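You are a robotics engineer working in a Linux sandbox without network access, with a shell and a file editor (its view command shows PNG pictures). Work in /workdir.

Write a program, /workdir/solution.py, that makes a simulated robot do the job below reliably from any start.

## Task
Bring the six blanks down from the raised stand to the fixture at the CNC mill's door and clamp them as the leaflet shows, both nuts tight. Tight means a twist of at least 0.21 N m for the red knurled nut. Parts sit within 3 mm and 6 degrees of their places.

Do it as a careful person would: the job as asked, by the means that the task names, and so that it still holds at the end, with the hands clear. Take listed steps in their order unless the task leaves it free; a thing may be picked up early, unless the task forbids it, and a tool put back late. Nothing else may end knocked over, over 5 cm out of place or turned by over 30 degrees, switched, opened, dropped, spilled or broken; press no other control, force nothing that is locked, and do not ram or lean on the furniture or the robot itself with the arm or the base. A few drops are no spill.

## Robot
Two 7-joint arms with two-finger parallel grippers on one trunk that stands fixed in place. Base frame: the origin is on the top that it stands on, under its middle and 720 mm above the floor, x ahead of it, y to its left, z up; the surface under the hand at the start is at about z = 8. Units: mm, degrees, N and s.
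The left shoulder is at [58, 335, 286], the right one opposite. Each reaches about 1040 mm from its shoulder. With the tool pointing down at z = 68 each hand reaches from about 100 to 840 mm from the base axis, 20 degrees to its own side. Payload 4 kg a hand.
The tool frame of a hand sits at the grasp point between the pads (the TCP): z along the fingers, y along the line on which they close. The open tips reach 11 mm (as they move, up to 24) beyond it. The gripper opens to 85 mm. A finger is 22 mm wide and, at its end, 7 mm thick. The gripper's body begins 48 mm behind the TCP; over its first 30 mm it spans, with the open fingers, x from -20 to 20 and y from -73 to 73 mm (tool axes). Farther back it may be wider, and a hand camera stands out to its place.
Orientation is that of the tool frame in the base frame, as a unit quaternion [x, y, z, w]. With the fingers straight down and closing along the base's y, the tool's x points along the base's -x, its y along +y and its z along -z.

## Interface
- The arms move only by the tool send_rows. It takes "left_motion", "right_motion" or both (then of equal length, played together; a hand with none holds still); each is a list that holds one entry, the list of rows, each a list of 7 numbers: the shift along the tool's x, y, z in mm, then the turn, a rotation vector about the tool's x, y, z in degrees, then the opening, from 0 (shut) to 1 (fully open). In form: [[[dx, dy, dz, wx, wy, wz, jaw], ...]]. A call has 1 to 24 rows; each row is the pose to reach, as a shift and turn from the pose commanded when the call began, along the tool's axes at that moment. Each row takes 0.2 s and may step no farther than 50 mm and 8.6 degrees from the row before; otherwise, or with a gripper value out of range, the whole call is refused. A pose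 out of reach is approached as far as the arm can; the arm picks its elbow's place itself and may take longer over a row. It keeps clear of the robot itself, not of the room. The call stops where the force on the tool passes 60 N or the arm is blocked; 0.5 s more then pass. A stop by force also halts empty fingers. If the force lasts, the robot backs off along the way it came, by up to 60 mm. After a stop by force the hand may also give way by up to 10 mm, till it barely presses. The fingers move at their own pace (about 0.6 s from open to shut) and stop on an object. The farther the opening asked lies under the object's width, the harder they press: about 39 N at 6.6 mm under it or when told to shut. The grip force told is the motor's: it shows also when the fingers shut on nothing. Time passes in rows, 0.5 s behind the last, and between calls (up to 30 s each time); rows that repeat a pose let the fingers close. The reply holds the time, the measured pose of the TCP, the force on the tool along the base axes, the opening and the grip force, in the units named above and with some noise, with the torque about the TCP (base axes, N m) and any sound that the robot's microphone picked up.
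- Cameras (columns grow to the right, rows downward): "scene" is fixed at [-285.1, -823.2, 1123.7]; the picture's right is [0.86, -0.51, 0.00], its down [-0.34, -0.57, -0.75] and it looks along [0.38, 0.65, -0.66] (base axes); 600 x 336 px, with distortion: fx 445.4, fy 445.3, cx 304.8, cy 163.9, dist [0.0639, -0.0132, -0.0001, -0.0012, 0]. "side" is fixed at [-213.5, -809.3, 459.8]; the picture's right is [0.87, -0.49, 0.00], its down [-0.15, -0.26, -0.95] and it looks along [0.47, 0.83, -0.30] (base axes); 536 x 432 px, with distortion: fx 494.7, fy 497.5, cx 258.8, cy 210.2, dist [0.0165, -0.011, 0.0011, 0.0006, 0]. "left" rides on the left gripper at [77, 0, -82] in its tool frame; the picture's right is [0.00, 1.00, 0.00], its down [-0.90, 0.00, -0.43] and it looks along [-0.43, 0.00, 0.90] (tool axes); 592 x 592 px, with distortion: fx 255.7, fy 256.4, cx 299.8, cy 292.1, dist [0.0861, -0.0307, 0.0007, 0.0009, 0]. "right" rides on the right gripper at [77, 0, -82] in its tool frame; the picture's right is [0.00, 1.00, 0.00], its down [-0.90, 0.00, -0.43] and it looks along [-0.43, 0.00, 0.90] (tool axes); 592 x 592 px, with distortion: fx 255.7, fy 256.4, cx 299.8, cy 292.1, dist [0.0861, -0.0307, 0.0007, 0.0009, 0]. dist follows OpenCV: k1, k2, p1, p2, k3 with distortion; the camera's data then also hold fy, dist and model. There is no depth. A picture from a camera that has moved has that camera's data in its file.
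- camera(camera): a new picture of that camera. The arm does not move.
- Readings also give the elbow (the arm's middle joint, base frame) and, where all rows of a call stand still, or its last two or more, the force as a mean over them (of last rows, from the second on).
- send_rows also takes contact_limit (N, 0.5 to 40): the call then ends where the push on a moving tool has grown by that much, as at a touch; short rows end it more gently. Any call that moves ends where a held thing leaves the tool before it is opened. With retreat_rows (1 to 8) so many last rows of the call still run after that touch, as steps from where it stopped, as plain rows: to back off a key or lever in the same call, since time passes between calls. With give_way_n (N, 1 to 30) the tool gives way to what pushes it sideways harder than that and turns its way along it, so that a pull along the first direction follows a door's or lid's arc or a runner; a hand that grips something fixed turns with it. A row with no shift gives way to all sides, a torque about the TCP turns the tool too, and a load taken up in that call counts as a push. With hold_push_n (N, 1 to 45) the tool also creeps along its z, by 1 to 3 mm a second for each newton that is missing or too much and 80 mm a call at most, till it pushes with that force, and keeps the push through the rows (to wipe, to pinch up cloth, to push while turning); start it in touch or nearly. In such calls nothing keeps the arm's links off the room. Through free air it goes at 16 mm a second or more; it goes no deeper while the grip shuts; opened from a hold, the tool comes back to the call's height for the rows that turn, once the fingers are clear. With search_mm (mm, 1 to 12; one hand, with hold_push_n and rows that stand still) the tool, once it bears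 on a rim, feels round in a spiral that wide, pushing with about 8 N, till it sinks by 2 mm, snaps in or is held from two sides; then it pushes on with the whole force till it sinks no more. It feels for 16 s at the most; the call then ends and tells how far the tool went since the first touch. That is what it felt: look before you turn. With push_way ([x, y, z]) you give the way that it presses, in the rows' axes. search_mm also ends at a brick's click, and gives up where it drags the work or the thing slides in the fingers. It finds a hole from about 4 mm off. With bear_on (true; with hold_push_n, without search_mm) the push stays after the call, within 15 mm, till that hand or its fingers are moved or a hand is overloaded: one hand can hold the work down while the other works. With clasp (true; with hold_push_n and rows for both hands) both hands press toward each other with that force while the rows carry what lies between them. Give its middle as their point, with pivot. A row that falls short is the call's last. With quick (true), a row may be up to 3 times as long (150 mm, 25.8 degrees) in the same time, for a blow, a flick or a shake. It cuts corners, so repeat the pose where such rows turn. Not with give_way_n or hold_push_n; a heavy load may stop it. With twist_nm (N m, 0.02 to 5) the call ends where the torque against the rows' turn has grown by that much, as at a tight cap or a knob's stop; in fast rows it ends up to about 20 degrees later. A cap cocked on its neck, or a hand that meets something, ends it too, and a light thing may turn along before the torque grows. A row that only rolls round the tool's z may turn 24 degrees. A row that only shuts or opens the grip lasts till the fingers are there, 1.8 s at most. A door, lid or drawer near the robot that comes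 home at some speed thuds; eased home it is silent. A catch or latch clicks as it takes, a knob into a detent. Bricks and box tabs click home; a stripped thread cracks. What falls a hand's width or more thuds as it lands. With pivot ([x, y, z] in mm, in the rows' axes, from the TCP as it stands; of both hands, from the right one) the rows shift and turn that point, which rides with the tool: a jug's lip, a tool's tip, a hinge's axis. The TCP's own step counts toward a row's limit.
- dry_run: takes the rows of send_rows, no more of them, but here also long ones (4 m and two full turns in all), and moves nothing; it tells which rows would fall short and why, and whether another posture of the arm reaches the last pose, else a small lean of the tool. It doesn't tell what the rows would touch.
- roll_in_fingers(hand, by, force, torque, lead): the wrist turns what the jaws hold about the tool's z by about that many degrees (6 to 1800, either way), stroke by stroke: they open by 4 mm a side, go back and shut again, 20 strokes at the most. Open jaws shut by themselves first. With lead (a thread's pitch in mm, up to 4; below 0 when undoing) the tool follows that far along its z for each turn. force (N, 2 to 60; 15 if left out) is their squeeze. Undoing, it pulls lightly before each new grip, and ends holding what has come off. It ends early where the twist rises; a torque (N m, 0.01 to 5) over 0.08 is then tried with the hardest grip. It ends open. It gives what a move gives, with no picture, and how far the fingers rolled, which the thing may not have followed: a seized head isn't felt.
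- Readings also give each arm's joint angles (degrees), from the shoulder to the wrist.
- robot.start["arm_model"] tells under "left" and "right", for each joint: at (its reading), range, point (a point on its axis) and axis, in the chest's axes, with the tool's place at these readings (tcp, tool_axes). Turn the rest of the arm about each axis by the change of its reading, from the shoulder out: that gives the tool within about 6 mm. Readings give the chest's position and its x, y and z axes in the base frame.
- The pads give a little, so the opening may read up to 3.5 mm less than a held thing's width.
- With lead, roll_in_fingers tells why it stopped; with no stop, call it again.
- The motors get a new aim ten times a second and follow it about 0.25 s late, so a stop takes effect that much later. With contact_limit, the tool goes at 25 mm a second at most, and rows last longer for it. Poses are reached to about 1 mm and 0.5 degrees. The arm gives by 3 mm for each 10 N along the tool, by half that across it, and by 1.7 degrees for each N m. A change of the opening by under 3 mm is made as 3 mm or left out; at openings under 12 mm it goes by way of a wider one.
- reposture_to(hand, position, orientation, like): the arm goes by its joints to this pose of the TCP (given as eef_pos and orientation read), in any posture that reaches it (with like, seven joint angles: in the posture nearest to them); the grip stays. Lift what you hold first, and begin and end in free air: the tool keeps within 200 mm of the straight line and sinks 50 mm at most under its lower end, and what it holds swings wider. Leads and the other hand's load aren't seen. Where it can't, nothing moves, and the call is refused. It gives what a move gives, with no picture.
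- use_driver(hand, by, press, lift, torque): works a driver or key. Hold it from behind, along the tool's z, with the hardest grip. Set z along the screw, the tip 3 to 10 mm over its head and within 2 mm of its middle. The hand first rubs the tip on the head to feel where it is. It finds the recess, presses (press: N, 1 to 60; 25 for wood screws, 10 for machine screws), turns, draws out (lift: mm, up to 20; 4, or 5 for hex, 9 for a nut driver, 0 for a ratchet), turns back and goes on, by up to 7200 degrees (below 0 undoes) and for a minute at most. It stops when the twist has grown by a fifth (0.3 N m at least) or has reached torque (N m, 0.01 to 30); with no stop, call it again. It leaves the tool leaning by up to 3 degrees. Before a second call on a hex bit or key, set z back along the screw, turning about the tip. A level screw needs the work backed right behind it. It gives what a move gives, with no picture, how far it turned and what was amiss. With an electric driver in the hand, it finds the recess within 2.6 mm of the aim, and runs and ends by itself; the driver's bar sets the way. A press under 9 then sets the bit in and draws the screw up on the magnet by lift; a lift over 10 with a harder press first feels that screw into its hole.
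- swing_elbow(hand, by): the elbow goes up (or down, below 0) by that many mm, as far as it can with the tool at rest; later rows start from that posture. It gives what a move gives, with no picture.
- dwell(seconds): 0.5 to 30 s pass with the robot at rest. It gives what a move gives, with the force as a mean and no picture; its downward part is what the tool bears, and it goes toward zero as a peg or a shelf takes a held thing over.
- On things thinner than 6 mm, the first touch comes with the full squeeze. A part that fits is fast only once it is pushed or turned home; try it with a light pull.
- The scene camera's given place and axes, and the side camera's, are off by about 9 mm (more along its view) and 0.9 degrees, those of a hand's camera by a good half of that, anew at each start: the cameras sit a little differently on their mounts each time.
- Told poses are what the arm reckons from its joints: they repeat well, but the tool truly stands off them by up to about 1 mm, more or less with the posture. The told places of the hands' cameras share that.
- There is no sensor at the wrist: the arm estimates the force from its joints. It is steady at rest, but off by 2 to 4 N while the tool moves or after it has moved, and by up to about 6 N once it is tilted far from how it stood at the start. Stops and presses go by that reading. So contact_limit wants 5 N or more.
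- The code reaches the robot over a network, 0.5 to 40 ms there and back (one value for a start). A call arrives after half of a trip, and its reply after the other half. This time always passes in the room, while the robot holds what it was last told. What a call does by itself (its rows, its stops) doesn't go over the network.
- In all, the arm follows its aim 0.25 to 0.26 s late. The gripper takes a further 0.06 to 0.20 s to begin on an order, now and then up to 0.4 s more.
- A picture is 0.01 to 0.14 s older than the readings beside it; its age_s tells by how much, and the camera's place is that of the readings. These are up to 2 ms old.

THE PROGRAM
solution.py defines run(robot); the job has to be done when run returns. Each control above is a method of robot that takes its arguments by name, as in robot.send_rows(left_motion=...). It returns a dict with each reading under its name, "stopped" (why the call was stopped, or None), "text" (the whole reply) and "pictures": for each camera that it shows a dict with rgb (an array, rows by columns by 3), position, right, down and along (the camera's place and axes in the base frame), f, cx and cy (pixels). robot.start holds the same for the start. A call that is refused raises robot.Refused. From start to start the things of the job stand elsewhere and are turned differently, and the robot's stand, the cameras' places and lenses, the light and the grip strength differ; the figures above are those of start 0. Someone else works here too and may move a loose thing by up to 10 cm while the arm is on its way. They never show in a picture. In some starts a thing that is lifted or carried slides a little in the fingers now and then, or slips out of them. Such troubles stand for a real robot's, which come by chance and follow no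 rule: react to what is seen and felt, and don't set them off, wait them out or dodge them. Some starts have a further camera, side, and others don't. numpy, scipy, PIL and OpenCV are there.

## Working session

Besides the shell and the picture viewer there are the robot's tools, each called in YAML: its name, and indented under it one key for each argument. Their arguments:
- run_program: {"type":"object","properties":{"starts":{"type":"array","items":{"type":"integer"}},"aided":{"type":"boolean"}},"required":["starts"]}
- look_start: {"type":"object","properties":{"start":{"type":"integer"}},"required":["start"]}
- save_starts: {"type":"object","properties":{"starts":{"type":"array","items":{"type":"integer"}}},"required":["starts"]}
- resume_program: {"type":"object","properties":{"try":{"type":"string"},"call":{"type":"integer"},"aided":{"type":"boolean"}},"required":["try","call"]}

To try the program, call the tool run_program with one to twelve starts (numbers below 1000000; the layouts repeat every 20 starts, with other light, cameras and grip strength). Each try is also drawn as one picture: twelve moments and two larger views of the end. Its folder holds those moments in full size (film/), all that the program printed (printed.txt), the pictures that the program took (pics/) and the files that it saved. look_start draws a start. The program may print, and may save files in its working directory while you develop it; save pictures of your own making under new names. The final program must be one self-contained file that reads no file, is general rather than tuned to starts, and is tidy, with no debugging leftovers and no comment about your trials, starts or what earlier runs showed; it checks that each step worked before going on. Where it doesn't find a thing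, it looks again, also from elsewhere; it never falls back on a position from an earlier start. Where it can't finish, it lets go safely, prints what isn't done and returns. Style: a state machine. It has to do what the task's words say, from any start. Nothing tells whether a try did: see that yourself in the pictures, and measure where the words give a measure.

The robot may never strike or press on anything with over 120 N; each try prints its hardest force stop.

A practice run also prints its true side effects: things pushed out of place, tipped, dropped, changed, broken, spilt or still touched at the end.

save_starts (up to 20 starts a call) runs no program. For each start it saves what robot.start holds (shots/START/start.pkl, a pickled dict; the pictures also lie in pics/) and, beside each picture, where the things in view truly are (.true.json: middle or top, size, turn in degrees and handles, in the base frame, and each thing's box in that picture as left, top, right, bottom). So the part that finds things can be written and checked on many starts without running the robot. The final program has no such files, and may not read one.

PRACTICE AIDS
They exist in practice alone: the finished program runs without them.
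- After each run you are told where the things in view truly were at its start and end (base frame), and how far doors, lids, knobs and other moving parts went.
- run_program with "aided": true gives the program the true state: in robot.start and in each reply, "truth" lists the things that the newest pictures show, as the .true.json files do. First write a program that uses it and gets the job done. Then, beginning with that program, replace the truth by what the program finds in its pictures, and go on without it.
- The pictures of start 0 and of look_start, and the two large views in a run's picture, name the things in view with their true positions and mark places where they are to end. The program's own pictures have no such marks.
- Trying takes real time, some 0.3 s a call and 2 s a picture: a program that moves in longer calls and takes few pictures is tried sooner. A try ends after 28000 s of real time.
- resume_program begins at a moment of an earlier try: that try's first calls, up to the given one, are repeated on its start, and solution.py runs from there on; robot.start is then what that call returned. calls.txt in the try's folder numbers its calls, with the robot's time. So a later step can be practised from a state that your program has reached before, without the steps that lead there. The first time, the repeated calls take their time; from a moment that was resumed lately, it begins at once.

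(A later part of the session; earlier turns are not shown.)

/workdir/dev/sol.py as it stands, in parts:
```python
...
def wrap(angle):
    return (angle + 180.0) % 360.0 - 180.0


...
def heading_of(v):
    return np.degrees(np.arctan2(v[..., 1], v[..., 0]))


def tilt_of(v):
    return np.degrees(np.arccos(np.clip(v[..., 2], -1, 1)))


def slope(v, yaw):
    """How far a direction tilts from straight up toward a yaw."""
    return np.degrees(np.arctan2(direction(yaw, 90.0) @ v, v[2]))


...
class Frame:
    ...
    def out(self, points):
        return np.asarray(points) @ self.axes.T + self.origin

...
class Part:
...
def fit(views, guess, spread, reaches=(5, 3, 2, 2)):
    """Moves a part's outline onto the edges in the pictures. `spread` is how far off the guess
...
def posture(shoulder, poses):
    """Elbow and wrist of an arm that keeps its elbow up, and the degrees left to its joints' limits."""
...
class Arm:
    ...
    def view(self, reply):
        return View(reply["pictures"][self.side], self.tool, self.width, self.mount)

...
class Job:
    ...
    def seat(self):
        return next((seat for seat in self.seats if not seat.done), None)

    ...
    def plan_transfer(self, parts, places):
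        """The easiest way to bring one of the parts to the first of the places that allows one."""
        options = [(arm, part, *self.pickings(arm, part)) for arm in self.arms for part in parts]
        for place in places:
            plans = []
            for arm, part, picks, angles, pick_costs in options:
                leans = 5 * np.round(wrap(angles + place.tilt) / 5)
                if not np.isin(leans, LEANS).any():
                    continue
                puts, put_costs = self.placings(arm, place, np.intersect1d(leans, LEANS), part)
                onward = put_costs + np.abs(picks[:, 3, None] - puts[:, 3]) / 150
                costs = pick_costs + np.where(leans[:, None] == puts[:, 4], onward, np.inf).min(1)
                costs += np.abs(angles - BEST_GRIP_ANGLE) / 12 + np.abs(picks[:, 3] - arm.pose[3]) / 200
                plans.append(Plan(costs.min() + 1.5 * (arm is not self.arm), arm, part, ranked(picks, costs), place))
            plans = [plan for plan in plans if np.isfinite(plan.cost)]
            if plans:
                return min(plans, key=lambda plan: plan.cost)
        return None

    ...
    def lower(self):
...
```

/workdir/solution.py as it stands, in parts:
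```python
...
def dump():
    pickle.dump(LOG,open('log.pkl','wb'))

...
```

```bash
cd /workdir; df -h . | tail -1; sed -i 's/costs.min() + 1.5 \* (arm is not self.arm)/costs.min() + 0.2 * (arm is not self.arm)/' src/e_job.py
cat > dev/shim.py <<'E'


# ===== development shim (not part of the final program) =====
import pickle as _pk, time as _tm, traceback as _tb
np.set_printoptions(suppress=True, precision=1, linewidth=220)
_LOG=[]; _S={'state':'', 't':0, 'truth':[], 'n':0}
_KH={'steel':11,'brass':11,'bell ':15,'red k':5}
class _Robot:
    def __init__(s,r): s._r=r; s.start=r.start; s.Refused=r.Refused
    def __getattr__(s,name):
        f=getattr(s._r,name)
        def call(**k):
            r=f(**k); _S['n']+=1
            if name=='camera':
                _S['truth']=r.get('truth',[]); return r
            if name=='dry_run':
                if 'fall short' in r['text']: print('   DRY',r['text'][:200])
                return r
            sd='left' if 'left_motion' in k or k.get('hand')=='left' else 'right'
            R=Rotation.from_quat(r[sd+'_orientation']).as_matrix(); yaw=heading_of(R[:,1])-90
            p=np.array([*(r[sd+'_eef_pos']+16*R[:,2]),wrap(yaw),slope(-R[:,2],yaw)])
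            _S['t']=r['t']
            extra=[l[:170] for l in r['text'].split('\n') if not l.startswith(('t:','left_','right_','chest','left joints','right joints'))]
            extra=[l.split(';')[0] if l.startswith('stopped') and 'asked' in l else l for l in extra]
            o={a:b for a,b in k.items() if 'motion' not in a and a!='push_way'}
            print(f"  {r['t']} {sd[0]} {p} w{r[sd+'_width']} g{r[sd+'_grip_force']} F{np.array(r[sd+'_ft_force'])} Tz{r[sd+'_wrist_torque'][2]} q{np.round(r[sd+'_joint angles']).astype(int)} el{np.linalg.norm(posture(np.array([60,330 if sd=='left' else -330,286.]),p)[0]-r[sd+'_elbow']):.0f}",o or '',extra or '')
            return r
        return call
def _d(p):
    s=f"{p.kind.name[:5]}{p.centre} tilt{tilt_of(p.axis):.0f}@{heading_of(p.axis):.0f} m{p.match:.2f}"
    T=[t for t in _S['truth'] if t['name'][:5] in _KH]
    if T:
        t=min(T,key=lambda t:np.linalg.norm(t['centre']-p.middle))
        s+=f" <{t['name'][:5]} err{p.middle-t['centre']} t{t['tilt']}>"
    return s
def _wrap():
    g=globals()
    look=Arm.look
    def look2(a):
        r=a.robot.camera(camera=a.side); v=a.view(r)
        print(f"  PIC {len(_LOG)}")
        _LOG.append(dict(state=_S['state'],side=a.side,pic={k:x for k,x in r['pictures'][a.side].items() if k!='rgb'},tool=(a.tool.origin,a.tool.axes),width=a.width,mount=a.mount,truth=r.get('truth'),t=_S['t']))
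        return v
    Arm.look=look2
    def tup(p): return (p.kind.name,p.centre,p.axis,p.match)
    fp,fh,it,cc,ss=find_parts,find_held,is_there,calibrate_camera,spot_stand
    def fp2(*a,**k):
        t=_tm.process_time(); o=fp(*a,**k); print(f'  FOUND {_tm.process_time()-t:.1f}s',' | '.join(map(_d,o))); _LOG[-1]['found']=[tup(p) for p in o]; return o
    def fh2(v,l):
        o=fh(v,l); print('  HELD was',l.centre,round(l.grip_angle,1),'now',o.centre,round(o.grip_angle,1),'same' if o is l else '',_d(Part(o.kind,v.tool.out(o.centre),v.tool.axes@o.axis,o.match))); _LOG[-1]['held']=(tup(l),tup(o)); return o
    def it2(v,e,*a,**k):
        o=it(v,e,*a,**k); p=fit([v],e,(3,3,2,1)); print('  THERE',o,p.centre-e.centre,_d(p)); _LOG[-1]['expected']=tup(e); return o
    def cc2(v):
        o=cc(v); print('  CAL',o[0].round(2).tolist(),o[1].origin.round(2).tolist(),heading_of(o[1].axes[:,0]).round(2)); _LOG[-1]['cal']=(o[0],o[1].origin,o[1].axes); return o
    def ss2(*a):
        o=ss(*a); print('  STAND',np.array(o).tolist()); return o
    g.update(find_parts=fp2,find_held=fh2,is_there=it2,calibrate_camera=cc2,spot_stand=ss2)
    for st in State:
        n=st.name.lower()
        if hasattr(Job,n):
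            def w(self,f=getattr(Job,n),n=st.name):
                _S['state']=n; print(f"== {n} t={_S['t']} call={_S['n']} wall={_tm.time()-_T0:.0f}",self.seat.name if self.seat else '')
                if '_hook' in g: _hook(self,n)
                return f(self)
            setattr(Job,n,w)
_run=run
def run(robot):
    global _T0
    _T0=_tm.time(); _wrap()
    try: _run(_Robot(robot))
    except Exception: print(_tb.format_exc()); raise
    finally: _pk.dump(_LOG,open('log.pkl','wb'))
E
cat > dev/build.sh <<'E'
#!/bin/bash
# build.sh [dev|final] [extra]
cd /workdir; cat src/[a-y]_*.py > dev/sol.py
[ "$1" = dev ] && cat dev/sol.py dev/shim.py $2 > solution.py
[ "$1" = final ] && cp dev/sol.py solution.py
true
E
bash dev/build.sh dev; python3 -c "import solution"
```

```text
/dev/vda        252G  1.7G   80G   3% /
```

run_program:
  starts: [20,26]
  aided: true

```text
start 20: the program ran to its end; ended at 848 s after 339 calls; force stops 0; side effects: none; picture: runs/009_start20/film.png
truly, at the start (base frame, mm): steel flange blank middle [204.0, 593.0, 111.0], turned -90.0 degrees; steel flange blank middle [204.0, 457.0, 111.0], turned -90.0 degrees; steel flange blank middle [276.0, 525.0, 111.0], turned -90.0 degrees; brass flange blank middle [204.0, 525.0, 111.0], turned -90.0 degrees; brass flange blank middle [276.0, 593.0, 111.0], turned -90.0 degrees; brass flange blank middle [276.0, 457.0, 111.0], turned -90.0 degrees; bell clamp middle [152.0, 88.0, 20.0], turned 106.0 degrees; bell clamp middle [287.0, 87.0, 20.0], turned 70.0 degrees; red knurled nut middle [65.0, 89.0, 10.0], turned 26.0 degrees; red knurled nut middle [299.0, -152.0, 10.0], turned 24.0 degrees; bench mill door middle [408.0, 548.0, 229.0], slid to 305.0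 (shut 0.0, open 305.0)
truly, at the end (base frame, mm): steel flange blank middle [204.0, 593.0, 111.0], turned -90.0 degrees; steel flange blank middle [195.0, 285.0, 78.0], turned -90.0 degrees; steel flange blank middle [249.0, 316.0, 78.0], turned -143.0 degrees; brass flange blank middle [204.0, 525.0, 111.0], turned -90.0 degrees; brass flange blank middle [276.0, 593.0, 111.0], turned -90.0 degrees; brass flange blank middle [276.0, 457.0, 111.0], turned -90.0 degrees; bell clamp middle [152.0, 88.0, 20.0], turned 106.0 degrees; bell clamp middle [287.0, 87.0, 20.0], turned 70.0 degrees; red knurled nut middle [65.0, 89.0, 10.0], turned 26.0 degrees; red knurled nut middle [299.0, -152.0, 10.0], turned 24.0 degrees; leaflet middle [474.0, -285.0, 133.0], turned -102.0 degrees; bench mill door middle [408.0, 548.0, 229.0], slid to 305.0 (shut 0.0, open 305.0)
truly, parts that move: bench mill door slides from 0 (shut) to 305 (open) mm: 305 at the start, 305 to 305 on the way, 305 at the end
90 m0.52 <bell  err[59.7  6.5 -3.4] t0>
== CHOOSE t=813.9 call=336 wall=1666 steel blank 3
== APPROACH t=813.9 call=336 wall=1666 steel blank 3
  846.0 r [ 280.6 -240.6  299.9  -59.8    0.1] w85.3 g0.0 F[1.4 0.  0.5] Tz-0.06 q[114 -32  55 114  26  86  55] el244  
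  848.4 r [ 280.6 -240.2  300.   -59.8   -0.1] w85.3 g0.0 F[ 2.6 -0.4  1.7] Tz-0.04 q[ 69 -13  37 114   8  77  86] el73 {'hand': 'right', 'by': 57.49958223660224} 
APPROACH: no clear way for the left hand
== RECOVER t=848.4 call=339 wall=1712 steel blank 3
== CHOOSE t=848.4 call=339 wall=1712 steel blank 3
== APPROACH t=848.4 call=339 wall=1712 steel blank 3
APPROACH: no clear way for the left hand
== RECOVER t=848.4 call=339 wall=1730 steel blank 3
== CHOOSE t=848.4 call=339 wall=1730 steel blank 3
== APPROACH t=848.4 call=339 wall=1730 steel blank 3
APPROACH: no clear way for the left hand
== RECOVER t=848.4 call=339 wall=1749 steel blank 3
== CHOOSE t=848.4 call=339 wall=1749 steel blank 3
== APPROACH t=848.4 call=339 wall=1749 steel blank 3
APPROACH: no clear way for the left hand
== RECOVER t=848.4 call=339 wall=1767 steel blank 3
== CHOOSE t=848.4 call=339 wall=1767 steel blank 3
== APPROACH t=848.4 call=339 wall=1767 steel blank 3
APPROACH: no clear way for the left hand
== RECOVER t=848.4 call=339 wall=1785 steel blank 3
== CHOOSE t=848.4 call=339 wall=1785 steel blank 3
== APPROACH t=848.4 call=339 wall=1785 steel blank 3
APPROACH: no clear way for the left hand
== RECOVER t=848.4 call=339 wall=1804 steel blank 3
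== CHOOSE t=848.4 call=339 wall=1804 steel blank 3
== APPROACH t=848.4 call=339 wall=1804 steel blank 3
APPROACH: no clear way for the left hand
== RECOVER t=848.4 call=339 wall=1822 steel blank 3
== CHOOSE t=848.4 call=339 wall=1822 steel blank 3
== APPROACH t=848.4 call=339 wall=1822 steel blank 3
APPROACH: no clear way for the left hand
== RECOVER t=848.4 call=339 wall=1840 steel blank 3
== CHOOSE t=848.4 call=339 wall=1840 steel blank 3
== APPROACH t=848.4 call=339 wall=1840 steel blank 3
APPROACH: no clear way for the left hand
== RECOVER t=848.4 call=339 wall=1858 steel blank 3
== CHOOSE t=848.4 call=339 wall=1858 steel blank 3
== APPROACH t=848.4 call=339 wall=1858 steel blank 3
APPROACH: no clear way for the left hand
== FINISH t=848.4 call=339 wall=1876 steel blank 3
Not done: steel blank 3; brass blank 1; brass blank 2; brass blank 3; bell clamp over the steel blanks; bell clamp over the brass blanks; knurled nut over the steel blanks; knurled nut over the brass blanks

start 26: the program ran to its end; ended at 685 s after 343 calls; force stops 0; side effects: none; picture: runs/009_start26/film.png
truly, at the start (base frame, mm): steel flange blank middle [204.0, 693.0, 111.0], turned -90.0 degrees; steel flange blank middle [204.0, 557.0, 111.0], turned -90.0 degrees; steel flange blank middle [276.0, 625.0, 111.0], turned -90.0 degrees; brass flange blank middle [204.0, 625.0, 111.0], turned -90.0 degrees; brass flange blank middle [276.0, 693.0, 111.0], turned -90.0 degrees; brass flange blank middle [276.0, 557.0, 111.0], turned -90.0 degrees; bell clamp middle [378.0, 181.0, 20.0], turned -88.0 degrees; bell clamp middle [227.0, 93.0, 20.0], turned 44.0 degrees; red knurled nut middle [16.0, 236.0, 10.0], turned 8.0 degrees; red knurled nut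 middle [82.0, 147.0, 10.0], turned 171.0 degrees; leaflet middle [483.0, -185.0, 133.0], turned -103.0 degrees; bench mill door middle [408.0, 648.0, 229.0], slid to 305.0 (shut 0.0, open 305.0)
truly, at the end (base frame, mm): steel flange blank middle [195.0, 447.0, 78.0], turned -95.0 degrees; steel flange blank middle [249.0, 416.0, 78.0], turned -115.0 degrees; steel flange blank middle [195.0, 385.0, 78.0], turned -145.0 degrees; brass flange blank middle [249.0, 284.0, 78.0], turned -95.0 degrees; brass flange blank middle [195.0, 253.0, 78.0], turned 8.0 degrees; brass flange blank middle [195.0, 316.0, 78.0], turned -55.0 degrees; bell clamp middle [213.0, 285.0, 93.0], turned 27.0 degrees; bell clamp middle [213.0, 417.0, 93.0], turned 45.0 degrees; red knurled nut middle [213.0, 284.0, 123.0], turned -24.0 degrees; red knurled nut middle [213.0, 416.0, 123.0], turned 129.0 degrees; leaflet middle [483.0, -185.0, 133.0], turned -103.0 degrees; bench mill door middle [408.0, 648.0, 229.0], slid to 305.0 (shut 0.0, open 305.0)
truly, parts that move: bench mill door slides from 0 (shut) to 305 (open) mm: 305 at the start, 305 to 305 on the way, 305 at the end
4.5 128.  -45.3  -0.5] w29.7 g33.8 F[-1.2 -1.3 -0.2] Tz-0.07 q[ 57  64 -60  53  51  85  34] el150  
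  662.2 r [212.6 284.2 127.9 -67.8  -0.3] w28.7 g33.7 F[-0.5 -0.4  1. ] Tz-0.25 q[ 57  63 -57  53  49  84  13] el144 {'twist_nm': 0.41000000000000003} ['stopped in row 11 (right hand): the torque grew by the amount asked']
  663.1 r [212.5 284.  127.8 -67.8  -0.3] w38.1 g0.0 F[-0.1  0.2  0.6] Tz-0.09 q[ 57  63 -57  53  49  84  13] el144  
  664.4 r [212.5 284.6 127.7 -52.   -0. ] w38.1 g0.0 F[-1.  -0.1 -0.4] Tz-0.05 q[ 57  63 -59  54  50  84  28] el148  
  666.5 r [212.4 284.3 128.1 -51.7  -0. ] w30.1 g34.2 F[-1.7 -0.9 -0.2] Tz-0.36 q[ 57  63 -59  54  50  84  28] el148  
  669.7 r [212.6 284.1 127.9 -66.9   0.1] w28.7 g33.5 F[-2.  -1.1 -0.5] Tz-0.33 q[ 57  62 -56  54  48  83  14] el141 {'twist_nm': 0.41000000000000003} ['stopped in row 7 (right hand): the torque grew by the amount asked']
  670.6 r [212.7 284.1 128.  -66.3   0.1] w38.1 g0.1 F[-1.  -0.4 -1.1] Tz-0.18 q[ 57  62 -56  54  48  83  14] el142  
  671.8 r [212.6 284.8 127.6 -59.3  -0.2] w38.1 g0.0 F[-1.   0.1 -1.1] Tz0.04 q[ 57  63 -57  53  48  84  22] el143  
  673.7 r [212.3 284.6 127.6 -59.3  -0.2] w29.7 g34.1 F[-1.3 -1.   0.3] Tz0.0 q[ 57  63 -57  53  48  84  21] el143  
  675.5 r [212.5 284.6 127.5 -70.9  -0.1] w29.0 g33.5 F[-0.7  0.8 -1.4] Tz-0.01 q[ 58  62 -54  53  46  83  11] el137 {'twist_nm': 0.41000000000000003} ['stopped in row 6 (right hand): the torque grew by the amount asked']
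== RELEASE t=675.5 call=336 wall=1245 knurled nut over the brass blanks
  676.4 r [212.5 284.6 127.6 -70.4  -0.1] w33.9 g0.1 F[-0.6  0.5 -1.5] Tz0.22 q[ 58  62 -55  53  46  83  11] el137  
  677.9 r [211.8 284.8 187.4 -70.3  -0.2] w33.9 g0.0 F[ 1.   0.3 -1.1] Tz0.13 q[ 60  59 -55  46  44  90  14] el122  
== CHECK t=677.9 call=338 wall=1249 knurled nut over the brass blanks
  678.8 r [212.  284.7 187.4 -70.3  -0.1] w47.9 g0.2 F[ 1.1  0.5 -1.1] Tz0.09 q[ 60  58 -54  47  44  90  14] el120  
  PIC 39
  THERE True [ 0.2 -1.1 -1.7] knurl[212.8 283.4 126.2] tilt1@-60 m0.93 <red k err[-0.2 -0.6 -1.8] t0>
== CHOOSE t=678.8 call=340 wall=1252 
== FINISH t=678.8 call=340 wall=1252 
  682.7 r [ 277.3 -240.1  301.1  -60.3   -0.2] w47.9 g0.0 F[-0.7  1.5  0. ] Tz-0.01 q[ -53   38 -122  112   32   91   45] el289  
  685.1 r [ 277.6 -239.8  301.   -60.3   -0.1] w47.9 g0.1 F[-0.4 -0.3 -0.1] Tz0.1 q[ -97   14 -130  112   11   77   84] el76 {'hand': 'right', 'by': 79.61983964516207} 
The fixture is loaded and both nuts are tight.
```

```bash
cd /workdir && ls runs && wc -l src/*.py && ls runs/009_start20 && wc runs/009_start20/printed.txt
```

```text
002_start6
003_start6
004_start16
005_start16
006_start16
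007_start16
008_start16
009_start20
009_start26
  179 src/a_head.py
  384 src/b_vision.py
  226 src/c_space.py
   99 src/d_arm.py
  465 src/e_job.py
 1353 total
calls.txt
film
film.png
log.pkl
pics
printed.txt
solution.py
  521  8610 47214 runs/009_start20/printed.txt
```

```bash
cd /workdir && cat src/a_head.py src/b_vision.py
```

```text
"""Loads the mill's fixture as its leaflet shows: three steel blanks, three brass blanks, two bell
clamps, two knurled nuts, in that order, and tightens the nuts.

Everything is found with the hand cameras, which are first calibrated on the fixture's pockets.
A hand pose is (x, y, z, yaw, lean): the pinch point between the fingertips, the heading, and how
far the wrist leans toward that heading. The fingers always close along a level line.
Units: mm, degrees, N, N m.
"""
import itertools
from dataclasses import dataclass
from enum import Enum, auto
from functools import cached_property

import cv2
import numpy as np
from scipy.ndimage import gaussian_filter, map_coordinates, maximum_filter, uniform_filter
from scipy.optimize import least_squares
from scipy.sparse.csgraph import dijkstra
from scipy.spatial.distance import cdist
from scipy.spatial.transform import Rotation

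# ---------------------------------------------------------------------------------------------
# Shapes of the parts, the fixture and the robot
# ---------------------------------------------------------------------------------------------


class Setback(Exception):
    """A step did not work out."""


@dataclass(frozen=True)
class Kind:
    """A turned part. Heights run along its axis from its grip station."""
    name: str
    colour: str
    drums: tuple      # (radius, lower height, upper height), from the foot up
    bore: float       # radius of the hole through it
    width: float      # across the grip station
    rests: tuple      # tilts of its axis at which it may come to lie; flat on its side is the first

    @property
    def lying_tilt(self):
        return self.rests[0]

    @property
    def opening(self):
        return self.width + 18

    @property
    def let_go(self):
        return self.width + 5

    @property
    def foot(self):
        return self.drums[0][1]

    @property
    def head(self):
        return self.drums[-1][2]

    def rest_height(self, tilt):
        """Height of the grip station over a surface that the part touches at this tilt."""
        sin, cos = np.sin(np.radians(tilt)), np.cos(np.radians(tilt))
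        return np.max([r * abs(sin) - h * cos for r, *ends in self.drums for h in ends], axis=0)


SPIGOT = 12.0         # how deep a blank sits in a pocket or in the stand
BLANK_DRUMS = ((12, -34, -22), (20, -22, -16), (13, -16, 12))
STEEL = Kind("steel blank", "grey", BLANK_DRUMS, 0, 26, (104, 16, 34, 70, 90, 140, 180))
BRASS = Kind("brass blank", "yellow", BLANK_DRUMS, 0, 26, STEEL.rests)
CLAMP = Kind("bell clamp", "black", ((21.5, -35, -29), (12, -23, 5)), 4.5, 24, (106, 20, 50, 85, 180))
NUT = Kind("knurled nut", "red", ((9.5, -15, -9), (15, -9, 5)), 4.1, 29.5, (90, 20, 47, 150, 180))
KINDS = (STEEL, BRASS, CLAMP, NUT)

# The fixture's frame: origin on the bench under the plate's middle, x toward the mill.
PLATE_TOP = 67.0
STUD_TOP = 123.0
RIM_RADIUS = 13.3
STUDS = {STEEL: np.array([0.0, 66.0]), BRASS: np.array([0.0, -66.0])}
AROUND_STUD = np.array([[-18.0, -31.2], [36.0, 0.0], [-18.0, 31.2]])
POCKETS = np.array([stud + offset for stud in STUDS.values() for offset in AROUND_STUD])

PINCH = 16.0          # the pinch point lies this far beyond the TCP
FULL_OPENING = 85.0
UP = np.array([0.0, 0.0, 1.0])


def unit(v):
    return v / np.maximum(np.linalg.norm(v, axis=-1, keepdims=True), 1e-9)


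def wrap(angle):
    return (angle + 180.0) % 360.0 - 180.0


def direction(heading, tilt):
    """Unit vectors tilted from straight up toward a heading."""
    heading, tilt = np.broadcast_arrays(np.radians(heading), np.radians(tilt))
    return np.stack([np.sin(tilt) * np.cos(heading), np.sin(tilt) * np.sin(heading), np.cos(tilt)], -1)


def heading_of(v):
    return np.degrees(np.arctan2(v[..., 1], v[..., 0]))


def tilt_of(v):
    return np.degrees(np.arccos(np.clip(v[..., 2], -1, 1)))


def slope(v, yaw):
    """How far a direction tilts from straight up toward a yaw."""
    return np.degrees(np.arctan2(direction(yaw, 90.0) @ v, v[2]))


def attitude(yaw, lean):
    """Tool axes (as columns) for a yaw and a lean. The camera is on the side away from the yaw."""
    yaw, lean = np.broadcast_arrays(yaw, lean)
    y, z = direction(yaw + 90.0, 90.0), -direction(yaw, lean)
    return np.stack([np.cross(y, z), y, z], -1)


@dataclass
class Frame:
    origin: np.ndarray
    axes: np.ndarray

    @staticmethod
    def level(x, y, z, yaw):
        return Frame(np.array([x, y, z], float), Rotation.from_euler("z", yaw, degrees=True).as_matrix())

    def out(self, points):
        return np.asarray(points) @ self.axes.T + self.origin

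    def into(self, points):
        return (np.asarray(points) - self.origin) @ self.axes


@dataclass(eq=False)
class Part:
    kind: Kind
    centre: np.ndarray    # its grip station
    axis: np.ndarray
    match: float = 0.0    # the share of its outline along which the pictures show an edge

    def station(self, height):
        return self.centre + np.multiply.outer(height, self.axis)

    @property
    def middle(self):
        return self.station((self.kind.foot + self.kind.head) / 2)

    @property
    def is_upright(self):
        return tilt_of(self.axis) < 7

    @property
    def grip_angle(self):
        """For a part given in the tool frame: the lean of the hand at which it stands upright."""
        return np.degrees(np.arctan2(self.axis[0], -self.axis[2]))

    def distance(self, point):
        return np.linalg.norm(self.centre - point)

    def is_apart(self, other):
        return np.linalg.norm(self.middle - other.middle) > 22

    def seen_from(self, frame):
        return Part(self.kind, frame.into(self.centre), self.axis @ frame.axes, self.match)


def finger_joints(opening):
    """(y, z) in the tool frame of one finger's tip, its two knuckles and its crank's end."""
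    y = opening / 2 + 7.8
    swing = np.arcsin((y - 12.7) / 57.15)
    z = -77 + 57.15 * np.cos(swing)
    crank = (30.6 + 31.8 * np.sin(swing + 0.97), -83.4 + 31.8 * np.cos(swing + 0.97))
    return np.array([(opening / 2, z + 45), (y, z), (y + 17.9, z - 6.5), crank])




# ---------------------------------------------------------------------------------------------
# Vision
# ---------------------------------------------------------------------------------------------


class View:
    """One hand-camera picture. `mount` is that camera's error on its mount (shift, turn)."""

    def __init__(self, picture, tool, opening, mount):
        self.rgb = np.asarray(picture["rgb"], np.float32)
        axes = np.column_stack([picture["right"], picture["down"], picture["along"]])
        self.told = Frame(np.array(picture["position"], float), Rotation.from_matrix(axes).as_matrix())
        self.focal = np.array([picture["f"], picture.get("fy", picture["f"])])
        self.centre = np.array([picture["cx"], picture["cy"]])
        self.dist = np.array(picture.get("dist", np.zeros(5)), float)
        self.size = np.array(self.rgb.shape[1::-1])
        self.tool, self.opening = tool, opening
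        self.tone = cv2.GaussianBlur(16 * np.sqrt(self.rgb + 8), (0, 0), 0.7)
        self.remount(mount)

    def remount(self, mount):
        turn = Rotation.from_rotvec(mount[3:], degrees=True).as_matrix()
        self.eye = Frame(self.told.out(mount[:3]), self.told.axes @ turn)

    def project(self, points):
        local = self.eye.into(points)
        x, y = np.moveaxis(local[..., :2] / np.maximum(local[..., 2:], 1.0), -1, 0)
        k1, k2, p1, p2, k3 = self.dist
        x, y = np.clip(x, -3, 3), np.clip(y, -3, 3)
        r2 = np.minimum(x * x + y * y, 3.0)
        gain = 1 + r2 * (k1 + r2 * (k2 + r2 * k3))
        bent = np.stack([x * gain + 2 * p1 * x * y + p2 * (r2 + 2 * x * x),
                         y * gain + p1 * (r2 + 2 * y * y) + 2 * p2 * x * y], -1)
        return bent * self.focal + self.centre

    def at(self, image, pixels):
        """Nearest-pixel values; the picture's border stands for all that lies outside it."""
        column, row = np.moveaxis(np.clip(np.rint(pixels), 0, self.size - 1).astype(int), -1, 0)
        return image[row, column]

    @cached_property
    def open_area(self):
        """True where the picture shows the room and not the hand's own gripper."""
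        area = np.zeros(self.rgb.shape[:2], np.uint8)
        area[3:-3, 3:-3] = 1
        tip, inner, outer, crank = finger_joints(self.opening)
        links = [(12, [tip + (-1, 1), tip + (9, 1), inner + (14, 8), inner + (-9, 0)]),
                 (20, [inner + (-6, 6), inner + (8, 6), (22, -77), (5, -77)]),
                 (14, [inner + (0, 12), outer + (8, 6), crank + (9, 0), (25, -77)]),
                 (22, [(0, -47), (20, -47), (40, -77), (0, -77)])]
        for side, (half, outline) in itertools.product((-1, 1), links):
            corners = [(x, side * y, z) for x in (-half, half) for y, z in outline]
            hull = cv2.convexHull(np.rint(self.project(self.tool.out(corners))).astype(np.int32))
            cv2.fillConvexPoly(area, hull, 0)
        return area.astype(bool)

    @cached_property
    def grain(self):
        """Each pixel's edge direction as a doubled angle (complex), near 1 long on a clear edge."""
        rise = (cv2.Sobel(self.tone, cv2.CV_32F, 1, 0) + 1j * cv2.Sobel(self.tone, cv2.CV_32F, 0, 1)) / 8
        power = (np.abs(rise) ** 2).mean(-1)
        floor = 1.0 + 4 * np.median(power)
        return gaussian_filter((rise ** 2).mean(-1) / (power + floor), 0.8).astype(np.complex64)

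    @cached_property
    def busy(self):
        """True where edges of several directions lie near, as they do on every part."""
        return uniform_filter(np.abs(self.grain), 41) - np.abs(uniform_filter(self.grain, 41)) > 0.02

    @cached_property
    def colours(self):
        """How far each pixel has each named colour, from 0 to 1."""
        smooth = cv2.GaussianBlur(self.rgb, (0, 0), 0.8)
        neutral = np.median(smooth[self.open_area], axis=0)
        r, g, b = np.moveaxis(smooth + 4, -1, 0)
        top = np.maximum(np.maximum(r, g), b)
        shares = {"red": np.clip(((r - g) / top - 1.5 * np.abs(g - b) / top - 0.08) * 8, 0, 1),
                  "yellow": np.clip(((np.minimum(r, g) - b) / top - 0.06) * 10, 0, 1),
                  "blue": np.clip(((b - g) / top - 0.12) * 12, 0, 1)}
        tinted = np.clip(sum(shares.values()), 0, 1)
        shares["black"] = np.clip((0.8 - g / neutral[1]) * 5, 0, 1) * (1 - tinted)
        shares["grey"] = np.clip((g / neutral[1] - 0.35) * 6, 0, 1) * (1 - tinted)
        return shares

    def from_above(self, image, corner, size, height):
        """The image as a 1 mm map of a level plane: rows along y, columns along x."""
        y, x = np.mgrid[:size[1], :size[0]]
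        pixels = self.project(np.stack([x + corner[0], y + corner[1], np.full(x.shape, height)], -1))
        flat = cv2.remap(image, pixels.astype(np.float32), None, cv2.INTER_LINEAR,
                         borderMode=cv2.BORDER_REPLICATE)
        return flat, self.at(self.open_area, pixels)

    def nearest_edges(self, pixels, normals, reach, rising=False):
        """Offset along each normal to the best edge within reach, and that edge's weight."""
        steps = np.arange(-reach - 1.0, reach + 1.01, 0.5)
        spots = pixels[:, None] + steps[:, None] * normals[:, None]
        profile = np.stack([map_coordinates(self.tone[..., c], [spots[..., 1], spots[..., 0]],
                                            order=1, mode="nearest") for c in range(3)], -1)
        slope = profile[:, 2:] - profile[:, :-2]
        strength = slope.mean(-1) if rising else np.sqrt((slope ** 2).mean(-1))
        before, here, after = strength[:, :-2], strength[:, 1:-1], strength[:, 2:]
        steps = steps[2:-2]
        merit = np.where((here >= before) & (here > after), here, 0) * np.exp(-(steps / reach) ** 2)
        best = np.arange(len(pixels)), merit.argmax(1)
        bend = np.minimum(before[best] - 2 * here[best] + after[best], -1e-6)
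        offset = steps[best[1]] + np.clip(0.25 * (before[best] - after[best]) / bend, -0.3, 0.3)
        found = np.maximum(merit[best], 0)
        return offset, found ** 2 / (found ** 2 + 9)


def pocket_centres(fixture):
    return fixture.out(np.column_stack([POCKETS, np.full(len(POCKETS), PLATE_TOP)]))


def spot_fixture(view):
    """Rough (x, y, z, yaw) of the fixture from the pattern of its pockets, or None."""
    corner = view.eye.origin[:2] - 550
    flat, seen = view.from_above(view.tone.mean(-1), corner, (1100, 1100), PLATE_TOP)
    flat = cv2.GaussianBlur(flat, (0, 0), 1.0)
    slopes = [cv2.Sobel(flat, cv2.CV_32F, 1, 0) / 8, cv2.Sobel(flat, cv2.CV_32F, 0, 1) / 8]
    scale = seen / (np.hypot(*slopes) + 1.5)
    y, x = np.mgrid[-18:19, -18:19]
    radius = np.maximum(np.hypot(x, y), 1)
    ring = np.exp(-0.5 * ((radius - RIM_RADIUS) / 0.9) ** 2)
    roundness = sum(cv2.filter2D(slope * scale, -1, ring * outward / radius / ring.sum())
                    for slope, outward in zip(slopes, (x, y)))
    rows, columns = np.nonzero((roundness == maximum_filter(roundness, 21)) & (roundness > 0.25))
    strongest = np.argsort(-roundness[rows, columns])[:16]
    peaks = (columns + corner[0] + 1j * (rows + corner[1]))[strongest]
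    pattern = POCKETS @ (1, 1j)
    best, most = None, 4.0
    for a, b in itertools.permutations(peaks, 2):
        for i, j in itertools.combinations(pattern, 2):
            factor = (b - a) / (j - i)
            if 0.85 < abs(factor) < 1.18:
                misses = np.abs((a + factor * (pattern - i))[:, None] - peaks).min(1)
                matched = np.maximum(1 - (misses / 7) ** 2, 0).sum()
                if matched > most:
                    best, most = (a - factor * i, factor), matched
    if best is None:
        return None
    middle, factor = best
    top = view.eye.origin + (np.array([middle.real, middle.imag, PLATE_TOP]) - view.eye.origin) / abs(factor)
    return np.array([*(top - PLATE_TOP * UP), np.degrees(np.angle(factor))])


def measure_rim(view, centre):
    """The pixel at which the middle of the pocket near `centre` shows, or None."""
    outward = direction(np.arange(0, 360, 7.5), 90.0)
    centre, radius = centre.copy(), RIM_RADIUS
    for reach in (4, 3, 2, 2):
        rim = centre + radius * outward
        pixels = view.project(rim)
        normals = unit(view.project(rim + 0.1 * np.cross(outward, UP)) - pixels) @ [[0, -1], [1, 0]]
        offset, weight = view.nearest_edges(pixels, normals, reach, rising=True)
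        weight *= view.at(view.open_area, pixels)
        effect = np.column_stack([((view.project(rim + step) - pixels) * normals).sum(1)
                                  for step in ((1, 0, 0), (0, 1, 0), outward)])
        change, miss = robust_solve(effect, offset, weight, np.zeros(3), np.array([5, 5, 0.5]))
        centre[:2] += change[:2]
        radius += change[2]
    if np.mean((weight > 0.3) & (np.abs(miss) < 0.7)) < 0.65 or abs(radius - RIM_RADIUS) > 1.2:
        return None
    return view.project(centre)


def robust_solve(effect, offset, weight, drift, spread):
    """The step that explains the edge offsets, heeding outliers little. `drift` is how far the
    unknowns already are from their prior, and `spread` how far they may be."""
    trust = weight
    for tolerance in (2.0, 1.0, 0.7, 0.7, 0.7):
        normal = effect.T @ (effect * trust[:, None]) + np.diag(spread ** -2.0)
        change = np.linalg.solve(normal, effect.T @ (trust * offset) - drift / spread ** 2)
        miss = offset - effect @ change
        trust = weight / (1 + (miss / tolerance) ** 2)
    return change, miss


def calibrate_camera(views):
    """Solves for a camera's mount error and the fixture's frame together, and remounts the views."""
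    def misses(unknown):
        centres = pocket_centres(Frame.level(*unknown[6:]))
        for view in views:
            view.remount(unknown[:6])
        rows = [view.project(centres[number]) - pixel for view, number, pixel in sightings]
        return np.concatenate(rows + [unknown[:6] / (8, 8, 20, 0.8, 0.8, 0.8), unknown[8:9] / 0.5])

    guesses = [spot_fixture(view) for view in views]
    for _ in range(2):
        sightings = [(view, number, measure_rim(view, centre))
                     for view, guess in zip(views, guesses) if guess is not None
                     for number, centre in enumerate(pocket_centres(Frame.level(*guess)))]
        sightings = [sighting for sighting in sightings if sighting[2] is not None]
        if len(sightings) < 6:
            raise Setback("too few of the fixture's pockets show")
        guess = guesses[views.index(sightings[-1][0])]
        solution = least_squares(misses, np.concatenate([np.zeros(6), guess]), loss="soft_l1").x
        miss = np.abs(misses(solution)[:-7]).mean()
        guesses = [solution[6:]] * len(views)
    if miss > 0.6 or len({view for view, *_ in sightings}) < 3:
        raise Setback("the pictures of the fixture do not agree")
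    return solution[:6], Frame.level(*solution[6:])


def spot_stand(views, fixture):
    """The box, in the fixture's frame, that the blue stand fills."""
    corner = fixture.origin[:2] - 600
    maps = [view.from_above(view.colours["blue"], corner, (1200, 1200), STAND_TOP) for view in views]
    blue = sum(flat * seen for flat, seen in maps) / (sum(seen * 1.0 for _, seen in maps) + 0.5)
    count, labels = cv2.connectedComponents((blue > 0.65).astype(np.uint8))
    areas = np.bincount(labels.ravel())[1:]
    if count < 2 or areas.max() < 4000:
        raise Setback("the stand is not in sight")
    rows, columns = np.nonzero(labels == 1 + areas.argmax())
    top = fixture.into(np.column_stack([columns + corner[0], rows + corner[1], 0 * rows]))
    return (*top.min(0)[:2], 0), (*top.max(0)[:2], STAND_TOP)


def outline(kind, centres, axes, eye, count):
    """Points and tangents along the edges of parts at the given poses, and which of them the part
    itself leaves in sight of the eye. Arrays are (poses, points, ...)."""
    centres, axes = centres[:, None], axes[:, None]
    eye_height = ((eye - centres) * axes).sum(-1)
    aside = eye - centres - eye_height[..., None] * axes
    eye_range = np.maximum(np.linalg.norm(aside, axis=-1), 1e-6)
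    basis = np.concatenate([unit(aside), np.cross(axes, unit(aside)), axes], 1)

    circles = [(r, h) for r, *ends in kind.drums for h in ends]
    circles += [(kind.bore, h) for h in (kind.foot, kind.head) if kind.bore]
    radii, heights, angles, straight = [], [], [], []
    for r, h in circles:
        if not any(wider > r > kind.bore and h in ends for wider, *ends in kind.drums):
            for angle in np.linspace(0, 2 * np.pi, max(8, int(count * r / 15)), endpoint=False):
                radii.append(r), heights.append(h), straight.append(False)
                angles.append(np.full_like(eye_range, angle))
    for (r, low, high), side in itertools.product(kind.drums, (-1, 1)):
        for h in np.linspace(low, high, int((high - low) * count / 120) + 2)[1:-1]:
            radii.append(r), heights.append(h), straight.append(True)
            angles.append(side * np.arccos(np.minimum(r / eye_range, 1)))
    radii, straight, angles = np.array(radii), np.array(straight), np.concatenate(angles, 1)
    x, y, z = radii * np.cos(angles), radii * np.sin(angles), np.broadcast_to(heights, angles.shape)

    visible = ~straight | (eye_range > radii + 0.2 * np.abs(eye_height))
    dx, dy, dz = eye_range - x, -y, eye_height - z + 1e-6
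    closest = -(x * dx + y * dy) / (dx * dx + dy * dy + 1e-9)
    for r, low, high in kind.drums:
        first, last = np.sort([(low + 0.05 - z) / dz, (high - 0.05 - z) / dz], axis=0)
        along = np.clip(closest, np.maximum(first, 0), last)
        visible &= (last <= 0) | (np.hypot(x + along * dx, y + along * dy) > r - 0.05)
    tangents = np.where(straight[:, None], UP, np.stack([-np.sin(angles), np.cos(angles), 0 * x], -1))
    return centres + np.stack([x, y, z], -1) @ basis, tangents @ basis, visible


def traced(view, kind, centres, axes, count):
    """The outline in the picture: points, pixels, pixel normals, visibility."""
    points, tangents, visible = outline(kind, centres, axes, view.eye.origin, count)
    pixels = view.project(points)
    normals = unit(view.project(points + 0.1 * tangents) - pixels) @ [[0, -1], [1, 0]]
    return points, pixels, normals, visible


def fit(views, guess, spread, reaches=(5, 3, 2, 2)):
    """Moves a part's outline onto the edges in the pictures. `spread` is how far off the guess
    may be: along x, y and z, and in tilt."""
    part = Part(guess.kind, guess.centre.copy(), guess.axis.copy())
    hinge = direction(heading_of(part.axis) + 90.0, 90.0)
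    hinges = np.array([hinge, np.cross(part.axis, hinge)])
    spread, drift = np.array([*spread, spread[-1]], float), np.zeros(5)
    for reach in reaches:
        rows = []
        for view in views:
            *trace, visible = traced(view, part.kind, part.centre[None], part.axis[None], 48)
            seen = visible & view.at(view.open_area, trace[1])
            if seen.sum() < 0.3 * visible.sum():
                continue
            points, pixels, normals = (values[seen] for values in trace)
            steps = [*np.eye(3), *np.cross(np.radians(hinges)[:, None], points - part.centre)]
            effect = [((view.project(points + step) - pixels) * normals).sum(1) for step in steps]
            agreement = (view.at(view.grain, pixels) * (normals @ (1, -1j)) ** 2).real
            rows.append(np.column_stack([*effect, *view.nearest_edges(pixels, normals, reach), agreement]))
        if not rows:
            return Part(guess.kind, guess.centre, guess.axis)
        rows = np.concatenate(rows)
        change, miss = robust_solve(rows[:, :5], rows[:, 5], rows[:, 6], drift, spread)
        drift += change
        part.centre = guess.centre + drift[:3]
        part.axis = Rotation.from_rotvec(change[3:] @ hinges, degrees=True).apply(part.axis)
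        part.match = np.mean((rows[:, 6] > 0.15) & (np.abs(miss) < 1.0) & (rows[:, 7] > 0.1))
    return part


def colour_share(view, part, colour):
    """How much of the part's silhouette has a colour."""
    mask = np.zeros(view.rgb.shape[:2], np.uint8)
    turn = Rotation.align_vectors(part.axis, UP)[0]
    ring = turn.apply(direction(np.arange(0, 360, 20), 90.0))
    for r, *ends in part.kind.drums:
        pixels = view.project((part.station(np.array(ends))[:, None] + (r - 1.5) * ring).reshape(-1, 3))
        cv2.fillConvexPoly(mask, cv2.convexHull(np.rint(pixels).astype(np.int32)), 1)
    inside = (mask > 0) & view.open_area
    return view.colours[colour][inside].mean() if inside.any() else 0.0


def edge_scores(view, pixels, normals, visible):
    """How well each outline runs along the picture's edges, up to 1."""
    seen = visible & view.at(view.open_area, pixels)
    agreement = (view.at(view.grain, pixels) * (normals @ (1, -1j)) ** 2).real
    return (agreement * seen).sum(-1) / np.maximum(seen.sum(-1), 0.7 * visible.sum(-1))


def propose(view, kind, spots, axes):
    """The likeliest poses of such parts, given the spots they may rest on and their possible axes."""
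    middle = (kind.foot + kind.head) / 2
    offsets = np.outer(kind.rest_height(tilt_of(axes)), UP) - middle * axes * (1, 1, 0)
    pixels = view.project(spots + (offsets + middle * axes).mean(0))
    tinted = uniform_filter(view.colours[kind.colour], 9) > 0.25
    likely = view.at(view.open_area & view.busy & tinted, pixels)
    spots, pixels = spots[likely], pixels[likely]
    tiles = np.unique(spots // 24, axis=0, return_inverse=True)[1].ravel()
    guesses = []
    for tile in range(len(set(tiles))):
        members = np.flatnonzero(tiles == tile)
        _, drawn, normals, visible = traced(view, kind, spots[members].mean(0) + offsets, axes, 20)
        score = edge_scores(view, drawn + (pixels[members] - pixels[members].mean(0))[:, None, None], normals, visible)
        spot, pose = np.unravel_index(score.argmax(), score.shape)
        if score.max() > 0.35:
            guesses.append(Part(kind, spots[members[spot]] + offsets[pose], axes[pose], score[spot, pose]))
    return distinct(guesses, view)[:8]


def distinct(parts, view):
    """The best matched of the parts that claim the same room or the same piece of the picture."""
    def sight(part):
        return unit(part.middle - view.eye.origin)

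    kept = []
    for part in sorted(parts, key=lambda part: -part.match):
        if all(part.is_apart(other) and np.linalg.norm(sight(part) - sight(other))
               * part.distance(view.eye.origin) > 16 for other in kept):
            kept.append(part)
    return kept


def find_parts(view, spots, seats, dropped):
    """The parts that stand on the spots or seats. Those of the dropped kinds may also lie there."""
    holes = spots[spots[:, 2] >= PLATE_TOP] - SPIGOT * UP
    found = []
    for kind in KINDS:
        hunts = [(seats if kind.bore else holes, UP[None], (5, 5, 0.1, 0.05), 0),
                 (spots, UP[None], (5, 5, 0.1, 0.05), 0 if kind.bore else 0.05)]
        if kind in dropped:
            axes = direction(np.arange(0, 360, 15)[:, None], np.array(kind.rests[:-1])).reshape(-1, 3)
            hunts += [(spots, axes, (5, 5, 3, 8), 0.06), (spots, -UP[None], (5, 5, 0.1, 0.05), 0.03)]
        for places, axes, spread, doubt in hunts:
            for guess in propose(view, kind, places, axes):
                part = fit([view], guess, spread)
                part.match -= doubt
                if not kind.bore:
                    part.kind = BRASS if colour_share(view, part, "yellow") > 0.15 else STEEL
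                if part.match > 0.52 and colour_share(view, part, kind.colour) > 0.6:
                    found.append(part)
    return distinct(found, view)


def find_held(view, load):
    """Where the part sits in the fingers now, in the tool frame. It may have slid or swung."""
    shifts = np.arange(-12, 12.1, 1.5)
    grid = np.array(list(itertools.product(shifts, [0], shifts, np.arange(-32, 33, 8))))
    centres = view.tool.out(load.centre + grid[:, :3])
    axes = Rotation.from_euler("y", grid[:, 3:], degrees=True).apply(load.axis) @ view.tool.axes.T
    scores = edge_scores(view, *traced(view, load.kind, centres, axes, 30)[1:])
    oddness = np.linalg.norm(grid / (1, 1, 1, 2), axis=1)
    kept, moved = (fit([view], Part(load.kind, centres[i], axes[i]), (1.5, 1.5, 1.5, 1.0))
                   for i in (oddness.argmin(), (scores - oddness / 150).argmax()))
    best = moved if moved.match > kept.match + 0.08 else kept
    return best.seen_from(view.tool) if best.match > 0.4 else load


def is_there(view, expected):
    part = fit([view], expected, (3, 3, 2, 1))
    off = part.centre - expected.centre
    return part.match > 0.45 and np.hypot(*off[:2]) < 3 and abs(off[2]) < 4 and tilt_of(part.axis) < 5
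```

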